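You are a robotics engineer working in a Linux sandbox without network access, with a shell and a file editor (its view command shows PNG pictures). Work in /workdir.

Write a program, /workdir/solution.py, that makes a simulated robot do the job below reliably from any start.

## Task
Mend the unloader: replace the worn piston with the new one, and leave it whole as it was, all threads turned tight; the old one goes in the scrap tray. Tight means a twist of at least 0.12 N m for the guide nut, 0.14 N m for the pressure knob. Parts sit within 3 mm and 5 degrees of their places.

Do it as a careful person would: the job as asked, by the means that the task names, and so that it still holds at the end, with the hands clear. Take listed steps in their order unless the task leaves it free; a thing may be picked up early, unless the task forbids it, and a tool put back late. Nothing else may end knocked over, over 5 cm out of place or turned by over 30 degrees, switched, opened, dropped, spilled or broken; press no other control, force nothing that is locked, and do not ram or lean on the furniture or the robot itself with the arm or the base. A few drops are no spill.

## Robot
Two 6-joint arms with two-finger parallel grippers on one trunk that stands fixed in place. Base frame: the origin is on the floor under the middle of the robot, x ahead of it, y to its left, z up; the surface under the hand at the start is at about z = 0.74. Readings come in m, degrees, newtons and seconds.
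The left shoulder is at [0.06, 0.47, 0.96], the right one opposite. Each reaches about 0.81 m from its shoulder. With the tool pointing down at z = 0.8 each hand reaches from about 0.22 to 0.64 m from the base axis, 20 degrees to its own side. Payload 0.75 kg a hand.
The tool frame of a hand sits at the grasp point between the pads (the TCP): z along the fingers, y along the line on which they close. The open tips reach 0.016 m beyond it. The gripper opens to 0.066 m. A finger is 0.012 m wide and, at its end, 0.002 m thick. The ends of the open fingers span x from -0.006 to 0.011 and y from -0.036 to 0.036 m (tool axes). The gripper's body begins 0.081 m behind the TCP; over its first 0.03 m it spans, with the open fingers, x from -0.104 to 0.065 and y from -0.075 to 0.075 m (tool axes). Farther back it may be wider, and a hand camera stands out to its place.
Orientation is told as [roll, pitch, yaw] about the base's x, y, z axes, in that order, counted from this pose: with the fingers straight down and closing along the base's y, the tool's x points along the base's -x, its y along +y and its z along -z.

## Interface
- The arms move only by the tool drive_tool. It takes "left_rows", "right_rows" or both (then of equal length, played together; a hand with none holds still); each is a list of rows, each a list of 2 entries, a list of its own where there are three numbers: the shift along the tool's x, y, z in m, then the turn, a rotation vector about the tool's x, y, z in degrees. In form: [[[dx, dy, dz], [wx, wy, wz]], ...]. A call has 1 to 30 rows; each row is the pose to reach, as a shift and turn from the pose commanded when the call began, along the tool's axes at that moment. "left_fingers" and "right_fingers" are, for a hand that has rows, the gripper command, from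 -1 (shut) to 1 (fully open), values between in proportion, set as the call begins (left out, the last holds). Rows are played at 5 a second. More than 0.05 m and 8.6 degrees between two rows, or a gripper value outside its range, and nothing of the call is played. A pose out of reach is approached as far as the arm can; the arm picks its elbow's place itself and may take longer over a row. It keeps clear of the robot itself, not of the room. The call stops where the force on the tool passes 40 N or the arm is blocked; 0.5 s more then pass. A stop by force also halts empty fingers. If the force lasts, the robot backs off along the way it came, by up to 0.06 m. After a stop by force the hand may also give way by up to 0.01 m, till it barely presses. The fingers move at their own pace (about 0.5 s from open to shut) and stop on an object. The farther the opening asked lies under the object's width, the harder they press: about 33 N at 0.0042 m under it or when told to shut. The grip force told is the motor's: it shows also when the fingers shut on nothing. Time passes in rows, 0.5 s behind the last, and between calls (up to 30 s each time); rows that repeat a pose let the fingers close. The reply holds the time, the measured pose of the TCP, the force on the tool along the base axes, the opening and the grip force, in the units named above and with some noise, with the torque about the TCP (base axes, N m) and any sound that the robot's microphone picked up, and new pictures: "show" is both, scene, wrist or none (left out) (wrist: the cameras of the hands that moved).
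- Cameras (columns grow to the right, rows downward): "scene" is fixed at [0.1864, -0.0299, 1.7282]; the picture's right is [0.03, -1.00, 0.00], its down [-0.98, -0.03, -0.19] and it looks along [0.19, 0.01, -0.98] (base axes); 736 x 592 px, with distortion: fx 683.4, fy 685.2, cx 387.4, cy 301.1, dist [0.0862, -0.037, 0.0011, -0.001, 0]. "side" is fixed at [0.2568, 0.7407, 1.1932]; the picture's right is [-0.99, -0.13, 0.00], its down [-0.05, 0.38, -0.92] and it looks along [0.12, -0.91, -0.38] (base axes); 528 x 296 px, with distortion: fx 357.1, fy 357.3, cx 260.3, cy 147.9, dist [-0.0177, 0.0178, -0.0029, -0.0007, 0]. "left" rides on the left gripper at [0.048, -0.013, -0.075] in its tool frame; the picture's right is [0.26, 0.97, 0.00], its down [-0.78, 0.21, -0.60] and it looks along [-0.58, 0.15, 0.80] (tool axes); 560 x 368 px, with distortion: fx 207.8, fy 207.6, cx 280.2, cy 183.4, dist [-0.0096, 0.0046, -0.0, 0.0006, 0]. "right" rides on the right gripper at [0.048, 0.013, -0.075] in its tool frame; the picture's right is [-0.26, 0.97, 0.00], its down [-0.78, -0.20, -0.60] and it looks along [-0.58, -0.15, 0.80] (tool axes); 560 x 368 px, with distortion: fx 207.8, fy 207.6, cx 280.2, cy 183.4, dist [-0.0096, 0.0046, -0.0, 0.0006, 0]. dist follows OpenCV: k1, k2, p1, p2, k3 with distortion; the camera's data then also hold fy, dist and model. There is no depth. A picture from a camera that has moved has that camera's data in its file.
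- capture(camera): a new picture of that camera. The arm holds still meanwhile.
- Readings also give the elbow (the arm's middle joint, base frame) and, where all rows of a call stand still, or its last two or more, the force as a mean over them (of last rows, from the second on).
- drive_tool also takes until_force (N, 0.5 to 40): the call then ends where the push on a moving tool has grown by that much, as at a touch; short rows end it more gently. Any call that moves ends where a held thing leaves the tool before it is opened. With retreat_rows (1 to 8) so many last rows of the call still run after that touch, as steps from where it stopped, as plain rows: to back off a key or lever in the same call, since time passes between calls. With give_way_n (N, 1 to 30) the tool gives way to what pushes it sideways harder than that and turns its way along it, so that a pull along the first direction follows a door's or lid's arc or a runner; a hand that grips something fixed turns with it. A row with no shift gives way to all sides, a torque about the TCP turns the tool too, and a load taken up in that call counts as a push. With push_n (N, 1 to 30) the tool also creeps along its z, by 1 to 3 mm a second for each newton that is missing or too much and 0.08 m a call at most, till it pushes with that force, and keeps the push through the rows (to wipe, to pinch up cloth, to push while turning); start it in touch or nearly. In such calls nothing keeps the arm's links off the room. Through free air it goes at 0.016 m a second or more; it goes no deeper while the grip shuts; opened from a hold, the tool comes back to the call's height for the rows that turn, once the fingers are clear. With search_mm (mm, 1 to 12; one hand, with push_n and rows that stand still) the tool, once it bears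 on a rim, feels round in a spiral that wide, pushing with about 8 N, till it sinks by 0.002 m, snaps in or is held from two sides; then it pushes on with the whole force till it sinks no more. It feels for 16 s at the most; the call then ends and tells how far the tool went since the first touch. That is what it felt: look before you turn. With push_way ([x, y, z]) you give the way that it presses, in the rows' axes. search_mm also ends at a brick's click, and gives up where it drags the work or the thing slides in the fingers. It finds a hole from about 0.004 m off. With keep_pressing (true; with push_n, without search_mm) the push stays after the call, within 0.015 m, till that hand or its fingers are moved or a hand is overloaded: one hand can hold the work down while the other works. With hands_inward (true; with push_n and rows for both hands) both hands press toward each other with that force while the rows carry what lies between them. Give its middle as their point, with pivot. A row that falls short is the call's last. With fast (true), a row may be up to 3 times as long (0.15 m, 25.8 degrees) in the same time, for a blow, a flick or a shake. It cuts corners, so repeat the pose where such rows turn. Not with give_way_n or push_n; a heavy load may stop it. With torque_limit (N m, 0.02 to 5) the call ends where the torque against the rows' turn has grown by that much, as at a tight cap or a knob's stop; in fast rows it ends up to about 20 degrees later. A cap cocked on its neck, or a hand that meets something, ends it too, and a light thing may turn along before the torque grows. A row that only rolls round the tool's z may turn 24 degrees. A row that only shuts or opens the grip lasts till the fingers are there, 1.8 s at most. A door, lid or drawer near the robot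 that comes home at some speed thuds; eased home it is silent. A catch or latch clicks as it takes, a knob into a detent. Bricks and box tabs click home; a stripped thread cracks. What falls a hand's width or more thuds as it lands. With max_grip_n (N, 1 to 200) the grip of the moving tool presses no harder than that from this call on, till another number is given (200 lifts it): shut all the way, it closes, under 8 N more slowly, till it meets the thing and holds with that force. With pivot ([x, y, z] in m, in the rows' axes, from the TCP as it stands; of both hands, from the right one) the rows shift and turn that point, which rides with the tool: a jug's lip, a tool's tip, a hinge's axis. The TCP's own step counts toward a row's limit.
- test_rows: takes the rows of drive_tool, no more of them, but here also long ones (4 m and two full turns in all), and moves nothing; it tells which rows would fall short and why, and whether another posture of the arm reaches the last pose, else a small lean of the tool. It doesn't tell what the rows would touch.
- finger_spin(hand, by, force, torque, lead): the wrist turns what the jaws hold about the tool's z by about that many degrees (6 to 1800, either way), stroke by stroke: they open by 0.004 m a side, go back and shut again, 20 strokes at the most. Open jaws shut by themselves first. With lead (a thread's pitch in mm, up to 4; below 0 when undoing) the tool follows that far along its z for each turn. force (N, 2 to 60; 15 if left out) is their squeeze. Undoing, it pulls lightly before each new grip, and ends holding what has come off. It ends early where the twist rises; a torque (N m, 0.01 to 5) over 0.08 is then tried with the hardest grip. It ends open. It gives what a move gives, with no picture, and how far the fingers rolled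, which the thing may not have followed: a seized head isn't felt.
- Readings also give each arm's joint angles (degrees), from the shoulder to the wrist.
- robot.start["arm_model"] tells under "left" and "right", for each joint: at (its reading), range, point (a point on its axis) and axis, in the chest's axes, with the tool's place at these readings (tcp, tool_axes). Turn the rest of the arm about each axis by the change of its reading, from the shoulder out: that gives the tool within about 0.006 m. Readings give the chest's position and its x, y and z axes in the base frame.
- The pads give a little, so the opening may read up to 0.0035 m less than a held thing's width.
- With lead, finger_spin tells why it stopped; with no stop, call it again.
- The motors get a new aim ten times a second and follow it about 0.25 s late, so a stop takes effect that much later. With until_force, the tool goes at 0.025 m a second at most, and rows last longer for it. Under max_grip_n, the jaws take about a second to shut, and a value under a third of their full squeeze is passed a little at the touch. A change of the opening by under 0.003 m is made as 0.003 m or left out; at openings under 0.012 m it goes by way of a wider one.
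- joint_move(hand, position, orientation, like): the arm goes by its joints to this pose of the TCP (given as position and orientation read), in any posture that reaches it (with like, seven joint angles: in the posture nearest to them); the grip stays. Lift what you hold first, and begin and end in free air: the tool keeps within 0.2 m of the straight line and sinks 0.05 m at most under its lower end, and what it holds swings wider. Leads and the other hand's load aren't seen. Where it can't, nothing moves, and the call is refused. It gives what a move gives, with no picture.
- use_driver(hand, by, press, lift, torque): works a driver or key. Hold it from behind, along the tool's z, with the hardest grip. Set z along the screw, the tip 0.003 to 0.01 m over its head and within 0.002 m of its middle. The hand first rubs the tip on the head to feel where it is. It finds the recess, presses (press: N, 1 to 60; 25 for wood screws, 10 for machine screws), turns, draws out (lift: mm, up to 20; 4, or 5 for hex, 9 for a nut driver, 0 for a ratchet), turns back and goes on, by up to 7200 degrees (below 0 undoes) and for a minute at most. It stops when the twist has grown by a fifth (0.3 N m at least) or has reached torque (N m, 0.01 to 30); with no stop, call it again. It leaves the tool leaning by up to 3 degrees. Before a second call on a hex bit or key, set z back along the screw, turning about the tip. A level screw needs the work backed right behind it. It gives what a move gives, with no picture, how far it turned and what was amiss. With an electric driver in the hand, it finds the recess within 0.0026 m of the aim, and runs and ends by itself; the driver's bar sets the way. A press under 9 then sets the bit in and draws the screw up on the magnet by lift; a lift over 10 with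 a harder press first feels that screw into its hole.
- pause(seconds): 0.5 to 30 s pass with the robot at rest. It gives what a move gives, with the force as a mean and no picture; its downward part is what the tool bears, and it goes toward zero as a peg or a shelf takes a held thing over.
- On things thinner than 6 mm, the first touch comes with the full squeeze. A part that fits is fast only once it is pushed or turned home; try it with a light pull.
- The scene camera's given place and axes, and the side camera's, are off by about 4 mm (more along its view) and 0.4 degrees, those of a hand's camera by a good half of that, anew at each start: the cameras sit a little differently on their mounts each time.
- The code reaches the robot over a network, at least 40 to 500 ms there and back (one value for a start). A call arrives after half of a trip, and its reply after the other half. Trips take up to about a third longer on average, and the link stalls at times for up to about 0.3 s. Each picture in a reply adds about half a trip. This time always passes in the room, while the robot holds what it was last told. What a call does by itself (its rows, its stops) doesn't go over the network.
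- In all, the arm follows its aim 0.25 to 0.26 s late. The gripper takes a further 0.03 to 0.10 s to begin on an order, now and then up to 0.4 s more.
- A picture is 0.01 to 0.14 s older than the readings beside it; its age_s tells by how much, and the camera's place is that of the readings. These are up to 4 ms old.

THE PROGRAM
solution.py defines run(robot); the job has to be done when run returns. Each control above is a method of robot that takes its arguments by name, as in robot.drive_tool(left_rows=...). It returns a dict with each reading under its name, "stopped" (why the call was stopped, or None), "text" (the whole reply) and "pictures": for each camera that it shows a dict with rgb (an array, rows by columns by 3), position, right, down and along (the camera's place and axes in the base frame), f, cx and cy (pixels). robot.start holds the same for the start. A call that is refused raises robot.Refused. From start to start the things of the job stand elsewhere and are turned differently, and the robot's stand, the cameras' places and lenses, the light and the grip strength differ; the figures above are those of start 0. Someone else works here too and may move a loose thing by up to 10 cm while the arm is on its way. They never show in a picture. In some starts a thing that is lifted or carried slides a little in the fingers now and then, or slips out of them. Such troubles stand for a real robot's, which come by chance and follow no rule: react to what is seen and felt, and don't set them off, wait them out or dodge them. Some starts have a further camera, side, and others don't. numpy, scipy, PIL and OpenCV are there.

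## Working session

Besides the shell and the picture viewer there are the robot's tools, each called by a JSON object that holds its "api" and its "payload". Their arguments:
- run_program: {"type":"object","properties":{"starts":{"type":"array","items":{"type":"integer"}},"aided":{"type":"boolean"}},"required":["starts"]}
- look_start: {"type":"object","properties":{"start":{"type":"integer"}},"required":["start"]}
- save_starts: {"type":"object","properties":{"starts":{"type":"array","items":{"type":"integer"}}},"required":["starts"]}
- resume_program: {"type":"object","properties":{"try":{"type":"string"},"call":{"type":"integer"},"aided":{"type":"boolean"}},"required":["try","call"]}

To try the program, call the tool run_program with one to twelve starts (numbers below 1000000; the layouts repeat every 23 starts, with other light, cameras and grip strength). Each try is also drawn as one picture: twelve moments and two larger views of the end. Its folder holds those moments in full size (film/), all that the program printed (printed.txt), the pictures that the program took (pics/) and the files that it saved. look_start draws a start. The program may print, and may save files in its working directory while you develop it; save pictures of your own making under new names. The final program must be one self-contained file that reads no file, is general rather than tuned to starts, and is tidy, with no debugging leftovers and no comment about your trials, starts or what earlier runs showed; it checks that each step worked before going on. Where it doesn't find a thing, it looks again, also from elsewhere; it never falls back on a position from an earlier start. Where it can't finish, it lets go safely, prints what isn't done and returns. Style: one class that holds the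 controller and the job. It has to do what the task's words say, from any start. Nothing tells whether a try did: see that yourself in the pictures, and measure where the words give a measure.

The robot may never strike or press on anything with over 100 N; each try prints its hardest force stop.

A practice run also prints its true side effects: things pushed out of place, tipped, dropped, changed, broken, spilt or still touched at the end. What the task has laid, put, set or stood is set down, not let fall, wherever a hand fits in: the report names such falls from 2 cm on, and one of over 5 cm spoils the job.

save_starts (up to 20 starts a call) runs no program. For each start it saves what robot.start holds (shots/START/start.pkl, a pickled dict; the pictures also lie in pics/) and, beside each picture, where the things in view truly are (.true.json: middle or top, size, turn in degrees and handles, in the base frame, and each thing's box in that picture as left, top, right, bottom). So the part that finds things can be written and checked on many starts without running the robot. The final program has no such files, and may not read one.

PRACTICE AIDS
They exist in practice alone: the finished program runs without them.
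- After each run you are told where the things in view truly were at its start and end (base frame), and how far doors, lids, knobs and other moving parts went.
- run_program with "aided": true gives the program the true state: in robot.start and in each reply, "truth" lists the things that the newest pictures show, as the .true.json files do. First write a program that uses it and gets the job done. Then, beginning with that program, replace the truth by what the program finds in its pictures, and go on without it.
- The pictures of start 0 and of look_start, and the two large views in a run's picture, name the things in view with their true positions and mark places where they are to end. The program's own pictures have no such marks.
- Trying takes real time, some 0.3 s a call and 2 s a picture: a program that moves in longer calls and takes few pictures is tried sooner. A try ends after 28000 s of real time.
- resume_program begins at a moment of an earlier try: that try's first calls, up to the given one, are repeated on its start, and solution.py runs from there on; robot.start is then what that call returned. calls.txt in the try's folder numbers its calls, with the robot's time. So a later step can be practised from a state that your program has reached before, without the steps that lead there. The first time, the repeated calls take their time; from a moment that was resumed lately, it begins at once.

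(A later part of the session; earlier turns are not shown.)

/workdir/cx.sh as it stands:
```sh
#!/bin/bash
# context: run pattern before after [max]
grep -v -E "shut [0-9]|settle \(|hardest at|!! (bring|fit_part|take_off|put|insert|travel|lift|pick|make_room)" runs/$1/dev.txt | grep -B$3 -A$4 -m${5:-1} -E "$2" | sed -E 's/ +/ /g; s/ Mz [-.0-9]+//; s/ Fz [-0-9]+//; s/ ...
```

```bash
cd /workdir && ./cx.sh 049_start174 "DROP new" 0 1 1; tail -22 runs/049_start174/dev.txt | grep -v -E "shut [0-9]|settle \(|!! (bring|fit_part|put|insert|travel|lift|pick)" | sed -E 's/ +/ /g' | cut -c1-220; echo; ./cx.sh 049_start173 "## DROP" 0 24 1 200| grep -v travel; echo; ./cx.sh 049_start170 "new piston is not where" 2 5 2 200 | grep -v "> "
```

```text
[178 343s] ## DROP new piston foot [-87.2 -99.3 42.1]
[181 350s] travel (1) tcp [-162.7 -453.3 308.1] tilt [0. 1.2] yaw 0 j6 12 el 118 open 0.0/26N
[334 612s] travel (1) tcp [-163.8 389.2 306.8] tilt [ 0.8 -0.9] yaw 0 j6 -14 el 120 open 0.0/25N Fz 1 Mz 0.01
[335 612s] survey tray [-66.8 175.3] true [-67. 175.] ya pres[0. 0.] yaw 122.0 tilt 0 z [ 58. 124.]; worn[-68. 175.] yaw -78.0 tilt 0 z [ 4. 68.]
[336 617s] travel (1) tcp [138.7 64.3 89.5] tilt [10.8 -7.9] yaw -35 j6 -1 el 38 open 66.0/0N Fz 1 Mz 0.03
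[339 624s] travel (2) tcp [168.4 42.7 134.3] tilt [ 19.6 -14.1] yaw 11 j6 -51 el 35 open 66.0/0N Fz -1 Mz 0.00
[340 624s] examine (5) = False est [ 2.8 -0.6 120.8] yaw -49 tilt 0.5 true [0. 0.] yaw 122.0 tilt 0 z [ 58. 124.]
[341 630s] travel (1) tcp [-164.2 387.8 306.9] tilt [ 0.9 -1. ] yaw 0 j6 -14 el 120 open 66.0/0N Fz 0 Mz -0.01
[342 636s] travel (1) tcp [ 177.4 -103.8 163. ] tilt [23.1 16.3] yaw 36 j6 1 el 29 open 66.0/0N Fz 2 Mz 0.00
[344 640s] travel (1) tcp [ 172.5 -107.2 156.3] tilt [22.9 16.4] yaw 82 j6 -49 el 36 open 66.0/0N Fz -1 Mz 0.00
[345 640s] examine (5) = True est [181.2 -62.3 20.7] yaw 32 tilt 89.6 true [0. 0.] yaw 122.0 tilt 0 z [ 58. 124.]
[345 640s] search (10) est [181.2 -62.3 20.7] yaw 32 tilt 89.6 true [0. 0.] yaw 122.0 tilt 0 z [ 58. 124.]
[345 640s] > fit_part pressure knob real 939
[345 640s] > bring pressure knob valve real 939
[345 640s] plan (0) tcp [ 172.5 -107.2 156.3] tilt [22.9 16.4] yaw 82 j6 -49 el 36 open 66.0/0N Fz -1 Mz 0.00
[345 640s] make_room (0) = False tcp [ 172.5 -107.2 156.3] tilt [22.9 16.4] yaw 82 j6 -49 el 36 open 66.0/0N Fz -1 Mz 0.00
[348 648s] travel (2) tcp [-163.2 -453.7 308.1] tilt [0.7 1.1] yaw -0 j6 13 el 118 open 66.0/0N Fz 1 Mz -0.02
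[348 648s] end real 947

[126 250s] ## DROP worn piston foot [-1.4 1.2 75.2]
[131 259s] survey tray [-47.6 192.1] true [-48. 191.] ya pres[103. 119.] yaw 135.0 tilt 0 z [ 0. 66.]; spri[-114. 6.] yaw -99.0 tilt 0 z [ 0. 32.]; guid[-113. 82.] yaw 36.0 tilt 0 z [ 0. 17.]; worn[16
[133 265s] sight_valve (1) = 0.0135 tcp [-33.3 -48.3 173. ] tilt [2.6 3. ] yaw 52 j6 0 el 46 open 66.0/0N
[135 269s] sight_valve (1) = 0.0095 tcp [ 8.2 -50. 155.2] tilt [2.2 8.5] yaw 97 j6 -50 el 42 open 66.0/0N
[137 274s] sight_valve (1) = 0.0077 tcp [-47. -9.1 159.3] tilt [8.2 3.9] yaw 7 j6 51 el 43 open 66.0/0N
[139 277s] sight_valve (1) = 0.0028 tcp [-47.1 -62.3 124.9] tilt [6.4 8. ] yaw 52 j6 1 el 72 open 66.0/0N
[141 280s] sight_valve (1) = 0.0006 tcp [ -0.2 -0.9 150.5] tilt [ 9. 11.3] yaw 52 j6 1 el 38 open 66.0/0N
[143 284s] examine (12) = True est [173.4 -69.7 6.3] yaw 96 tilt 94.3 true [167. -39.] yaw -162.0 tilt 95 z [-6. 21.]
[143 284s] search (12) est [173.4 -69.7 6.3] yaw 96 tilt 94.3 true [167. -39.] yaw -162.0 tilt 95 z [-6. 21.]
[143 284s] > bring worn piston tray real 428
[143 284s] plan (0) = left lean 42>30 yaw -79 tray [433.9 222.1 752.5] tcp [142. -76.8 98.2] tilt [18.5 15. ] yaw 39 j6 1 el 37 open 66.0/0N
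[147 300s] locate (1) est [174.6 -75.3 2.8] yaw 96 tilt 95.0 true [167. -39.] yaw -162.0 tilt 95 z [-6. 21.]
[147 300s] plan (0) = left lean 42>30 yaw -79 tray [433.9 222.1 752.5] tcp [161.5 -12.1 64.8] tilt [ 29.9 -23.9] yaw -79 j6 44 el 50 open 19.0/0N

[218 401s] plan (0) = right lean 0>0 yaw 63 valve [432.5 -58.1 780. ] tcp [-69.4 181.1 25.2] tilt [11.3 22.2] yaw 63 j6 -4 el 48 open 25.0/0N
[220 406s] travel (2) tcp [-138.6 42.3 92.2] tilt [0.4 0.3] yaw 63 j6 -3 el 77 open 25.0/0N
[221 406s] !! locate LookupError('the new piston is not where it was') tcp [-138.6 42.3 92.2] tilt [0.4 0.3] yaw 63 j6 -3 el 77 open 25.0/0N
[222 412s] travel (1) tcp [-154.4 -363. 309.8] tilt [-0.3 1.3] yaw 0 j6 7 el 116 open 25.0/0N
[223 412s] survey tray [-73.1 174.3] true [-75. 173.] ya pres[-125. -37.] yaw 118.0 tilt 0 z [ 0. 66.]; spri[ 20. -219.] yaw -79.0 tilt 180 z [ 0. 32.]; guid[0. 0.] yaw -90.0 tilt 0 z [62. 79.]; worn[
[224 416s] travel (1) tcp [ 1.7 -351.9 103.1] tilt [-0.2 -0.2] yaw 9 j6 -3 el 109 open 65.9/0N
[225 416s] examine (2) = True est [ 27.5 -335.8 8.5] yaw 166 tilt 91.9 true [-142. 43.] yaw 83.0 tilt 0 z [ 0. 64.]
[225 416s] search (2) est [ 27.5 -335.8 8.5] yaw 166 tilt 91.9 true [-142. 43.] yaw 83.0 tilt 0 z [ 0. 64.]
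--
[225 416s] plan (0) = right lean 15>0 yaw 166 table [ 324.4 -311. 748.7] tcp [ 1.7 -351.9 103.1] tilt [-0.2 -0.2] yaw 9 j6 -3 el 109 open 65.9/0N
[227 426s] travel (2) tcp [ 19.7 -330.2 49.3] tilt [ -3.2 -14.3] yaw 166 j6 -141 el 100 open 32.6/0N
[228 426s] !! locate LookupError('the new piston is not where it was') tcp [ 19.7 -330.2 49.3] tilt [ -3.2 -14.3] yaw 166 j6 -141 el 100 open 32.6/0N
[230 435s] travel (2) tcp [-153.5 -361.3 310. ] tilt [0.3 0.2] yaw -0 j6 8 el 116 open 32.6/0N
[231 435s] survey tray [-73.1 174.3] true [-75. 173.] ya pres[-125. -37.] yaw 118.0 tilt 0 z [ 0. 66.]; spri[ 20. -219.] yaw -79.0 tilt 180 z [ 0. 32.]; guid[0. 0.] yaw -90.0 tilt 0 z [62. 79.]; worn[
[232 439s] travel (1) tcp [ -7.9 -349.3 99.5] tilt [-0.1 -0.1] yaw 10 j6 -3 el 111 open 65.9/0N
[234 443s] travel (1) tcp [ 27.9 -340.7 100.4] tilt [-0.4 0. ] yaw 60 j6 -53 el 102 open 65.9/0N
[235 443s] examine (4) = False est [ 27.5 -335.8 8.5] yaw 166 tilt 91.9 true [-142. 43.] yaw 83.0 tilt 0 z [ 0. 64.]
```

```bash
cd /workdir && wc -l main.py && sed -n 1,420p main.py
```

```text
1558 main.py
"""Mends the unloader: strips it, scraps the worn piston, fits the new one and builds it up again."""
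from functools import lru_cache
from itertools import product
from types import SimpleNamespace as Record

import cv2
import numpy as np
from scipy.ndimage import gaussian_filter1d, map_coordinates
from scipy.spatial import ConvexHull
from scipy.spatial.transform import Rotation

inv, norm = np.linalg.inv, np.linalg.norm
MM, DEG = 0.001, np.pi / 180
HANDS = ("left", "right")
TABLE = 0.74
UP = np.array([0.0, 0.0, 1.0])
DOWN = np.diag([-1.0, 1.0, -1.0])


# ---------------------------------------------------------------- poses (4 x 4 matrices)

def spin(vector):
    return cv2.Rodrigues(np.asarray(vector, float))[0]


def frame(place=(0, 0, 0), axes=np.eye(3)):
    pose = np.eye(4)
    pose[:3, :3], pose[:3, 3] = axes, place
    return pose


def nudge(x):
    return frame(x[:3], spin(x[3:6]))


def upright(place, yaw=0.0):
    return frame(place, spin(UP * yaw))


def pointing(place, yaw, lean=0.0):
    """A tool pose with the fingers down, their tips leaning towards the heading yaw."""
    return frame(place, spin(UP * yaw) @ spin([0, -lean, 0]) @ DOWN)


def heading(pose):
    return np.arctan2(-pose[0, 1], pose[1, 1])


def carry(pose, points):
    return np.asarray(points) @ pose[:3, :3].T + pose[:3, 3]


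def gap(goal, pose):
    """The shift and the turn, along the base's axes, that lead from pose to goal."""
    turn = Rotation.from_matrix(goal[:3, :3] @ pose[:3, :3].T).as_rotvec()
    return np.r_[goal[:3, 3] - pose[:3, 3], turn]


def shifted(pose, step):
    return frame(pose[:3, 3] + step[:3], pose[:3, :3] if len(step) == 3 else spin(step[3:]) @ pose[:3, :3])


def at_height(pose, z):
    return shifted(pose, UP * (z - pose[2, 3]))


def squared(axes):
    u, _, v = np.linalg.svd(np.array(axes, float).T)
    return u @ v


def wrapped(angle, period=2 * np.pi):
    return (angle + period / 2) % period - period / 2


def line(start, goal, pace):
    """Poses from start to goal, a row each, with a half step at either end."""
    way = gap(goal, start)
    count = max(norm(way[:3]) / pace, norm(way[3:]) / (7 * DEG))
    if count <= 1:
        return [goal]
    count = int(np.ceil(count))
    return [shifted(start, way * part / count) for part in np.r_[0.5, np.ones(count - 1), 0.5].cumsum()]


# ---------------------------------------------------------------- shapes (lists of convex solids, sizes in mm)

def solid(corners, tone, edged=True):
    """A convex body. Its tone names the picture channel in which its outline is sought."""
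    corners = np.asarray(corners, float)
    hull = ConvexHull(corners)
    planes, face = np.unique(np.round(hull.equations, 7) + 0.0, axis=0, return_inverse=True)
    edges = [(tri[k - 1], tri[k - 2], face[i], face[near[k]])
             for i, (tri, near) in enumerate(zip(hull.simplices, hull.neighbors))
             for k in range(3) if near[k] > i and face[i] != face[near[k]]]
    return Record(corners=corners, planes=planes, edges=np.array(edges), tone=tone, edged=edged)


def block(xs, ys, zs, tone, edged=True):
    return solid([[x * MM, y * MM, z * MM] for x in xs for y in ys for z in zs], tone, edged)


def lathe(profile, tone, edged=True, sides=24, pose=np.eye(4)):
    a = np.arange(sides) * 2 * np.pi / sides
    rings = [np.c_[r * np.cos(a), r * np.sin(a), np.full(sides, z)] for r, z in profile]
    return solid(carry(pose, np.concatenate(rings) * MM), tone, edged)


def placed(solids, pose, edged=True):
    out = []
    for s in solids:
        normals = s.planes[:, :3] @ pose[:3, :3].T
        planes = np.c_[normals, s.planes[:, 3] - normals @ pose[:3, 3]]
        out.append(Record(corners=carry(pose, s.corners), planes=planes, edges=s.edges, tone=s.tone,
                          edged=s.edged and edged))
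    return out


def finger_solids(opening, tone, margin, back, front=16.3):
    """The two fingers in the tool frame, from back behind the TCP to front beyond it."""
    out = []
    for side in (1, -1):
        rings = []
        for z in (front + margin, -back):
            t = (16.3 - z) / 36.3
            xs = (8.7 + 7.3 * t + margin, -1.1 - 12.7 * t - margin)
            ys = (3.4 * t - margin, 1.8 + 15.7 * t + margin)
            rings += [[x * MM, side * (opening / 2 + y * MM) - 0.5 * MM, z * MM] for x in xs for y in ys]
        out.append(solid(rings, tone, margin == 0))
    return out


@lru_cache
def hand_points(opening):
    """Points on the underside of the fingers, their rail and the brackets before and behind it (tool frame)."""
    fingers = [[x, side * (opening / 2 / MM + y), 16 - t] for t in range(0, 73, 8) for side in (1, -1)
               for x in np.linspace(-1 - 0.38 * t, 9 + 0.28 * t, 5) for y in np.linspace(0, 2 + 0.35 * t, 3)]
    rail = [[x, y, -73] for x in (-22, -7, 7, 22) for y in range(-75, 76, 15)]
    brackets = [[x, y, z] for x, z in ((65, -80), (57, -69), (42, -76), (-104, -100), (-88, -95), (-72, -100),
                                       (-56, -105), (-40, -105)) for y in range(-28, 29, 14)]
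    return np.array(fingers + rail + brackets) * MM


PORTS = frame((0, 0, 26 * MM), spin([np.pi / 2, 0, 0]))
VALVE = [block((-52, 52), (-65, 65), (0, 8), "dark"),
         block((19.5, 32.8), (-29.8, 29.8), (8, 33.7), "blue"),
         block((-32.8, -19.5), (-29.8, 29.8), (8, 33.7), "blue"),
         block((-19.4, 19.4), (-22.2, 22.2), (8, 39.3), "brass"),
         lathe([(12.4, -33.3), (12.4, 33.3)], "brass", True, 6, PORTS),
         lathe([(7.5, -47.4), (7.5, 47.4)], "brass", True, 16, PORTS),
         lathe([(20, 30), (20, 51)], "brass", False),
         lathe([(15, 50), (15, 66)], "brass", False),
         block((-39, 39), (-8, 8), (13, 29), "light", False)]
VALVE += [lathe([(7.2, 8), (7.2, 13.9)], "light", True, 12, frame((x * MM, y * MM, 0)))
          for x in (-40.8, 40.8) for y in (-53.8, 53.8)]
TRAY = [block((-60, 60), (-75, 75), (0, 4), "brass")]
TRAY += [block(xs, (-75, 75), (0, 26), "brass") for xs in ((-60, -56), (56, 60))]
TRAY += [block((-60, 60), ys, (0, 26), "brass") for ys in ((-75, -71), (71, 75))]
TRAY_FLOOR = 4 * MM
KNOB = [lathe([(19.9, 0), (19.9, 26)], "red", sides=32),
        lathe([(20.6, 26), (20.6, 61.7), (16.3, 66)], "red", sides=32)]
SPRING = [lathe([(9.2, 2.1), (10.2, 3.6), (10.2, 29.1), (9.2, 30.6)], "blue")]
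NUT = [lathe([(8.5, 0), (8.5, 4)], "brass"),
       lathe([(13.8, 4), (13.8, 15.5), (12, 17)], "brass", True, 6, upright((0, 0, 0), 30 * DEG)),
       lathe([(5.2, -0.1), (5.2, 0.1)], "tip"), lathe([(5.2, 16.9), (5.2, 17.1)], "tip")]
NEW_PISTON = [lathe([(8.2, 0), (8.2, 17.4)], "steel", False), lathe([(8.7, 3.8), (8.7, 14.2)], "green"),
              lathe([(8.4, 17.5), (5, 20.5)], "light"), lathe([(5, 20.5), (5, 62.8), (4, 64)], "steel")]
WORN_PISTON = [lathe([(8.5, 0), (8.5, 17.5), (5, 20.5)], "rust"), lathe([(5, 20.5), (5, 62.8), (4, 64)], "rust")]


def make_part(name, shape, tone, width, pad, seat, loose=None, run=0, squeeze=200, flats=False, crisp=0.55):
    """width: opening when held; pad: height of the grip over the foot; seat, loose: height of the foot over
    the table when fitted, and when lying on its thread; run: degrees of thread; crisp: the share of its outline
    that has to show before it is believed to have slid in the fingers."""
    corners = np.concatenate([s.corners for s in shape])
    return Record(name=name, shape=shape, tone=tone, width=width * MM, pad=pad * MM, seat=seat * MM,
                  loose=(loose or seat) * MM, run=run * DEG, squeeze=squeeze, flats=flats, crisp=crisp,
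                  corners=corners, radius=norm(corners[:, :2], axis=1).max(), height=corners[:, 2].max(),
                  place="valve", pose=None, turned=run * DEG, missed=0)


def girth(part, level):
    """The width of the part where fingers meet it at that level over its foot."""
    met = [s.corners for s in part.shape if s.corners[:, 2].min() - 5 * MM < level < s.corners[:, 2].max() + 5 * MM]
    return 2 * norm(np.concatenate(met)[:, :2], axis=1).max()


def on_end(pose):
    return abs(pose[2, 2]) > 0.7


def standing(pose):
    return pose[2, 2] > 0.7


def middle(part, pose):
    return carry(pose, UP * part.height / 2)


def resting(part, axes, spot):
    """The part at rest on spot, on an end or on its side, whichever is nearest to axes."""
    level = axes[:, 2] * (UP if on_end(axes) else 1 - UP)
    level /= norm(level)
    centre = spot + UP * (part.height / 2 if on_end(axes) else part.radius)
    return frame(centre - level * part.height / 2, spin(np.cross(axes[:, 2], level)) @ axes)


def attitudes(part, spot):
    """The ways in which the part may rest on spot, in groups: standing, lying, and upside down."""
    def turned(yaws, tilt, roll=0):
        return [resting(part, spin(UP * yaw * DEG) @ spin([0, tilt * DEG, 0]) @ spin(UP * roll * DEG), spot)
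                for yaw in yaws]

    yaws = (0, 20, 40) if part.flats else (0,)
    groups = [turned(yaws, 0), turned(range(0, 360, 15), 90, 30)]
    return groups + [turned(yaws, 180)] * bool(part.run)


# ---------------------------------------------------------------- pictures

EDGE_BIAS = {"dark": -0.45, "blue": -0.5, "brass": -0.1, "red": 0.1, "light": -1.05}


def make_view(picture):
    """A picture with its camera, balanced to the grey of the table and split into tones."""
    rgb = picture["rgb"].astype(np.float32)
    light = rgb.mean(2)
    plain = (light > 50) & (light < 240) & (np.ptp(rgb, axis=2) < 0.3 * light)
    if not plain.any():
        plain = light > 0
    colour = rgb / np.median(rgb[plain] / light[plain][:, None], 0) / np.median(light[plain])
    r, g, b = np.moveaxis(colour, 2, 0)
    grey = colour.mean(2)
    tones = {"dark": -grey, "tip": -grey, "light": grey, "steel": grey, "blue": 2 * (b - r), "brass": 1.5 * (g - b),
             "red": 1.5 * (r - 2 * g + b).clip(0), "green": 4 * np.minimum(g - r, g - b).clip(0) / (grey + 0.3),
             "rust": 1.5 * (r - g) / (grey + 0.2) - 0.5 * grey}
    lens = np.array([[picture["f"], 0, picture["cx"]], [0, picture.get("fy", picture["f"]), picture["cy"]], [0, 0, 1]])
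    pose = frame(picture["position"], squared([picture["right"], picture["down"], picture["along"]]))
    return Record(pose=pose, lens=lens, dist=np.array(picture.get("dist", [0] * 5), float), rgb=picture["rgb"],
                  colour=colour, tones=tones, cover=[])


def project(view, points):
    """Pixels of points that are given in the camera's frame."""
    x, y = (points[:, :2] / np.maximum(points[:, 2:], 1e-4)).T
    k1, k2, p1, p2, k3 = view.dist
    q = x * x + y * y
    held = np.minimum(q, (np.hypot(*view.rgb.shape[:2]) * 0.6 / view.lens[0, 0]) ** 2)
    s = 1 + held * (k1 + held * (k2 + held * k3))
    bent = np.c_[x * s + 2 * p1 * x * y + p2 * (q + 2 * x * x), y * s + p1 * (q + 2 * y * y) + 2 * p2 * x * y]
    return bent * np.diag(view.lens)[:2] + view.lens[:2, 2]


def rays(view, pixels):
    flat = cv2.undistortPoints(np.asarray(pixels, float).reshape(-1, 1, 2), view.lens, view.dist)[:, 0]
    return np.c_[flat, np.ones(len(flat))]


def sighted(view, points, z):
    """Where the lines of sight through points meet the level z."""
    eye = view.pose[:3, 3]
    return eye + (points - eye) * ((z - eye[2]) / np.minimum(points[..., 2:] - eye[2], -1e-3))


def first_hit(solids, ways):
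    nearest, which = np.full(len(ways), np.inf), np.full(len(ways), -1)
    for i, s in enumerate(solids):
        slope = ways @ s.planes[:, :3].T
        slope[np.abs(slope) < 1e-12] = 1e-12
        reach = -s.planes[:, 3] / slope
        enter, leave = np.where(slope < 0, reach, 0).max(1), np.where(slope > 0, reach, np.inf).min(1)
        hit = (enter < leave) & (enter < nearest)
        nearest[hit], which[hit] = enter[hit], i
    return which


def outline(view, solids, spacing=2.0):
    """Points on the visible outlines of solids (camera frame), with their pixels and outward normals."""
    parts = [np.zeros((0, 8))]
    for i, s in enumerate(solids):
        if not s.edged or s.corners[:, 2].min() < 0.005:
            continue
        front = s.planes[:, 3] > 0
        rim = s.edges[front[s.edges[:, 2]] != front[s.edges[:, 3]]]
        a, b = s.corners[rim[:, 0]], s.corners[rim[:, 1]]
        length = norm(project(view, a) - project(view, b), axis=1).clip(1e-6, 900)
        reach = np.cumsum(length)
        stops = np.arange(spacing / 2, length.sum(), spacing)
        k = np.searchsorted(reach, stops).clip(0, len(reach) - 1)
        points = b[k] + (a[k] - b[k]) * ((reach[k] - stops) / length[k])[:, None]
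        pixels = project(view, points)
        normal = (project(view, points + 1e-3 * (b[k] - a[k])) - pixels)[:, ::-1] * [1, -1]
        normal /= norm(normal, axis=1)[:, None] + 1e-15
        normal *= np.sign(np.sum(normal * (pixels - project(view, s.corners.mean(0)[None])), 1))[:, None]
        parts.append(np.c_[np.full(len(k), i), points, pixels, normal])
    found = np.concatenate(parts)
    found = found[((found[:, 4:6] > 3) & (found[:, 4:6] < np.array(view.rgb.shape[1::-1]) - 4)).all(1)]
    tones = np.array([s.tone for s in solids] + ["table"])
    own = tones[found[:, 0].astype(int)]
    if len(found):
        inside, outside = (first_hit(solids, rays(view, found[:, 4:6] + d * found[:, 6:8])) for d in (-1.5, 2.0))
        clear = ((inside == found[:, 0]) & (tones[outside] != own) & (tones[outside] != "finger")
                 & ((own != "dark") | (outside < 0)))
        found, own = found[clear], own[clear]
    return Record(points=found[:, 1:4], pixels=found[:, 4:6], normals=found[:, 6:8], tones=own)


def seek_edges(view, rim, reach):
    """For each outline point: how far along its normal the picture's edge lies, and how sure that is."""
    steps = np.arange(-reach - 2, reach + 2.01, 0.5)
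    track = rim.pixels[:, None] + steps[None, :, None] * rim.normals[:, None]
    profile = np.zeros(track.shape[:2])
    for tone in set(rim.tones):
        own = rim.tones == tone
        profile[own] = map_coordinates(view.tones[tone], [track[own][..., 1], track[own][..., 0]], order=1,
                                       mode="nearest")
    fall = -2 * gaussian_filter1d(profile, 1.4, axis=1, order=1, mode="nearest")
    fall = np.where((rim.tones == "steel")[:, None], np.abs(fall), fall)
    inner = fall[:, 4:-4]
    peak = (inner >= fall[:, 3:-5]) & (inner >= fall[:, 5:-3])
    worth = (np.minimum(inner, 0.08) + 0.2 * inner) * np.exp(-0.5 * (steps[4:-4] / reach) ** 2)
    k = np.where(peak, worth, -1).argmax(1) + 4
    row = np.arange(len(k))
    a, b, c = fall[row, k - 1], fall[row, k], fall[row, k + 1]
    offset = steps[k] + np.clip(0.25 * (a - c) / np.minimum(a - 2 * b + c, -1e-9), -0.5, 0.5)
    bias = np.array([EDGE_BIAS.get(tone, 0.0) for tone in rim.tones])
    return offset - bias, peak[row, k - 4] * np.clip((b - 0.015) / 0.05, 0, 1)


def fit(view, shape, pose, spread, reaches=(6, 4, 2.5, 2), start=np.zeros(6)):
    """Nudges pose, by about spread at the most, till the outline of shape lies on the picture's edges."""
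    prior, x = np.diag(1 / np.square(spread)), np.array(start, float)
    before = inv(view.pose) @ pose
    for reach in reaches:
        rim = outline(view, placed(shape, before @ nudge(x)) + view.cover)
        if len(rim.points) < 5:
            return Record(pose=pose, x=x, count=0, share=0.0, information=prior)
        offset, trust = seek_edges(view, rim, reach)
        points = carry(inv(before @ nudge(x)), rim.points)

        def misses(x):
            return np.sum((project(view, carry(before @ nudge(x), points)) - rim.pixels) * rim.normals, 1) - offset

        for _ in range(4):
            miss = misses(x)
            slope = np.stack([(misses(x + 1e-6 * e) - miss) / 1e-6 for e in np.eye(6)], 1)
            weight = trust / (1 + (3 * miss / reach) ** 2) ** 2
            information = slope.T @ (slope * weight[:, None]) + prior
            x = x - np.linalg.solve(information, slope.T @ (weight * miss) + prior @ x)
    good = (np.abs(misses(x)) < 1) & (trust > 0.3)
    return Record(pose=pose @ nudge(x), x=x, count=int(good.sum()), share=good.mean(), information=information,
                  points=points, good=good)


def best_guesses(view, shape, poses, motions, count):
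    """The most promising of the poses that the motions (camera frame) make of the given ones."""
    height, width = view.rgb.shape[:2]
    slopes, scores = {}, np.zeros((len(poses), len(motions)))
    for score, pose in zip(scores, poses):
        rim = outline(view, placed(shape, inv(view.pose) @ pose) + view.cover, 3.0)
        for tone in set(rim.tones):
            if tone not in slopes:
                slopes[tone] = np.gradient(cv2.GaussianBlur(view.tones[tone], (0, 0), 1.8))
            own, (down, across) = rim.tones == tone, slopes[tone]
            points = np.einsum("kij,nj->kni", motions[:, :3, :3], rim.points[own]) + motions[:, None, :3, 3]
            u, v = project(view, points.reshape(-1, 3)).round().astype(int).T.reshape(2, len(motions), -1)
            x, y = u.clip(0, width - 1), v.clip(0, height - 1)
            fall = -(across[y, x] * rim.normals[own, 0] + down[y, x] * rim.normals[own, 1])
            fall /= np.hypot(across[y, x], down[y, x]) + 0.02
            score += (fall * (fall if tone == "steel" else np.abs(fall)) * (x == u) * (y == v)).sum(1)
    where = project(view, motions[:, :3, :3] @ carry(inv(view.pose), poses[0][:3, 3]) + motions[:, :3, 3])
    best = []
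    for _ in range(count):
        i, k = np.unravel_index(scores.argmax(), scores.shape)
        best.append(view.pose @ motions[k] @ inv(view.pose) @ poses[i])
        scores[i, norm(where - where[k], axis=1) < 5] = -np.inf
    return best


def matches(view, shape, poses, span):
    """Fits of shape, which rests about as at one of poses, within span of there."""
    grid = np.linspace(-span, span, 25)
    slides = np.array([frame(view.pose[:3, :3].T @ [a, b, 0]) for a in grid for b in grid])
    slack = 1e-5 if on_end(poses[0]) else 0.09
    spread = [0.01, 0.01, slack * 0.03, slack, slack, 0.2 if len(poses) > 1 else 1e-5]
    fits = []
    for guess in best_guesses(view, shape, poses, slides, 3):
        level = upright(guess[:3, 3])
        found = fit(view, placed(shape, inv(level) @ guess), level, spread)
        found.pose = found.pose @ inv(level) @ guess
        fits.append(found)
    return fits


def fit_fingers(view, opening):
    """Fits the open fingers in a view whose pose is given in the tool frame."""
    shape = finger_solids(opening, "tip", 0, 14) + finger_solids(opening, "finger", 0.5, 30, -13)
    grid = np.arange(-9, 9.1, 0.75) * MM
    slides = np.array([frame((a, b, 0)) for a in grid for b in grid])
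    fits = [fit(view, shape, np.eye(4), [2.5 * MM] * 3 + [1e-5] * 3, start=gap(guess, np.eye(4)))
            for z in range(-8, 9, 4) for guess in best_guesses(view, shape, [frame(UP * z * MM)], slides, 1)]
    return fit(view, shape, np.eye(4), ERROR_SPREAD[6:12], (2.5, 2), max(fits, key=lambda found: found.share).x)


def merit(found):
    return found.count * found.share


def tinted(view, part, pose):
    """Whether the part's colour shows at pose."""
    own = placed([s for s in part.shape if s.tone == part.tone], inv(view.pose) @ pose)
    points = np.concatenate([s.corners + k * (s.corners.mean(0) - s.corners) for s in own for k in (0.1, 0.3)])
    pixels = project(view, points[first_hit(own + view.cover, points) < len(own)])
    values = map_coordinates(view.tones[part.tone], pixels.T[::-1], order=1)
    return (values > 0.08).sum() > 0.1 * len(points)


def recognise(view, part, groups, span):
    """The part's pose, if it shows within span of one of the poses in groups."""
    fits = [found for poses in groups for found in matches(view, part.shape, poses, span)
```

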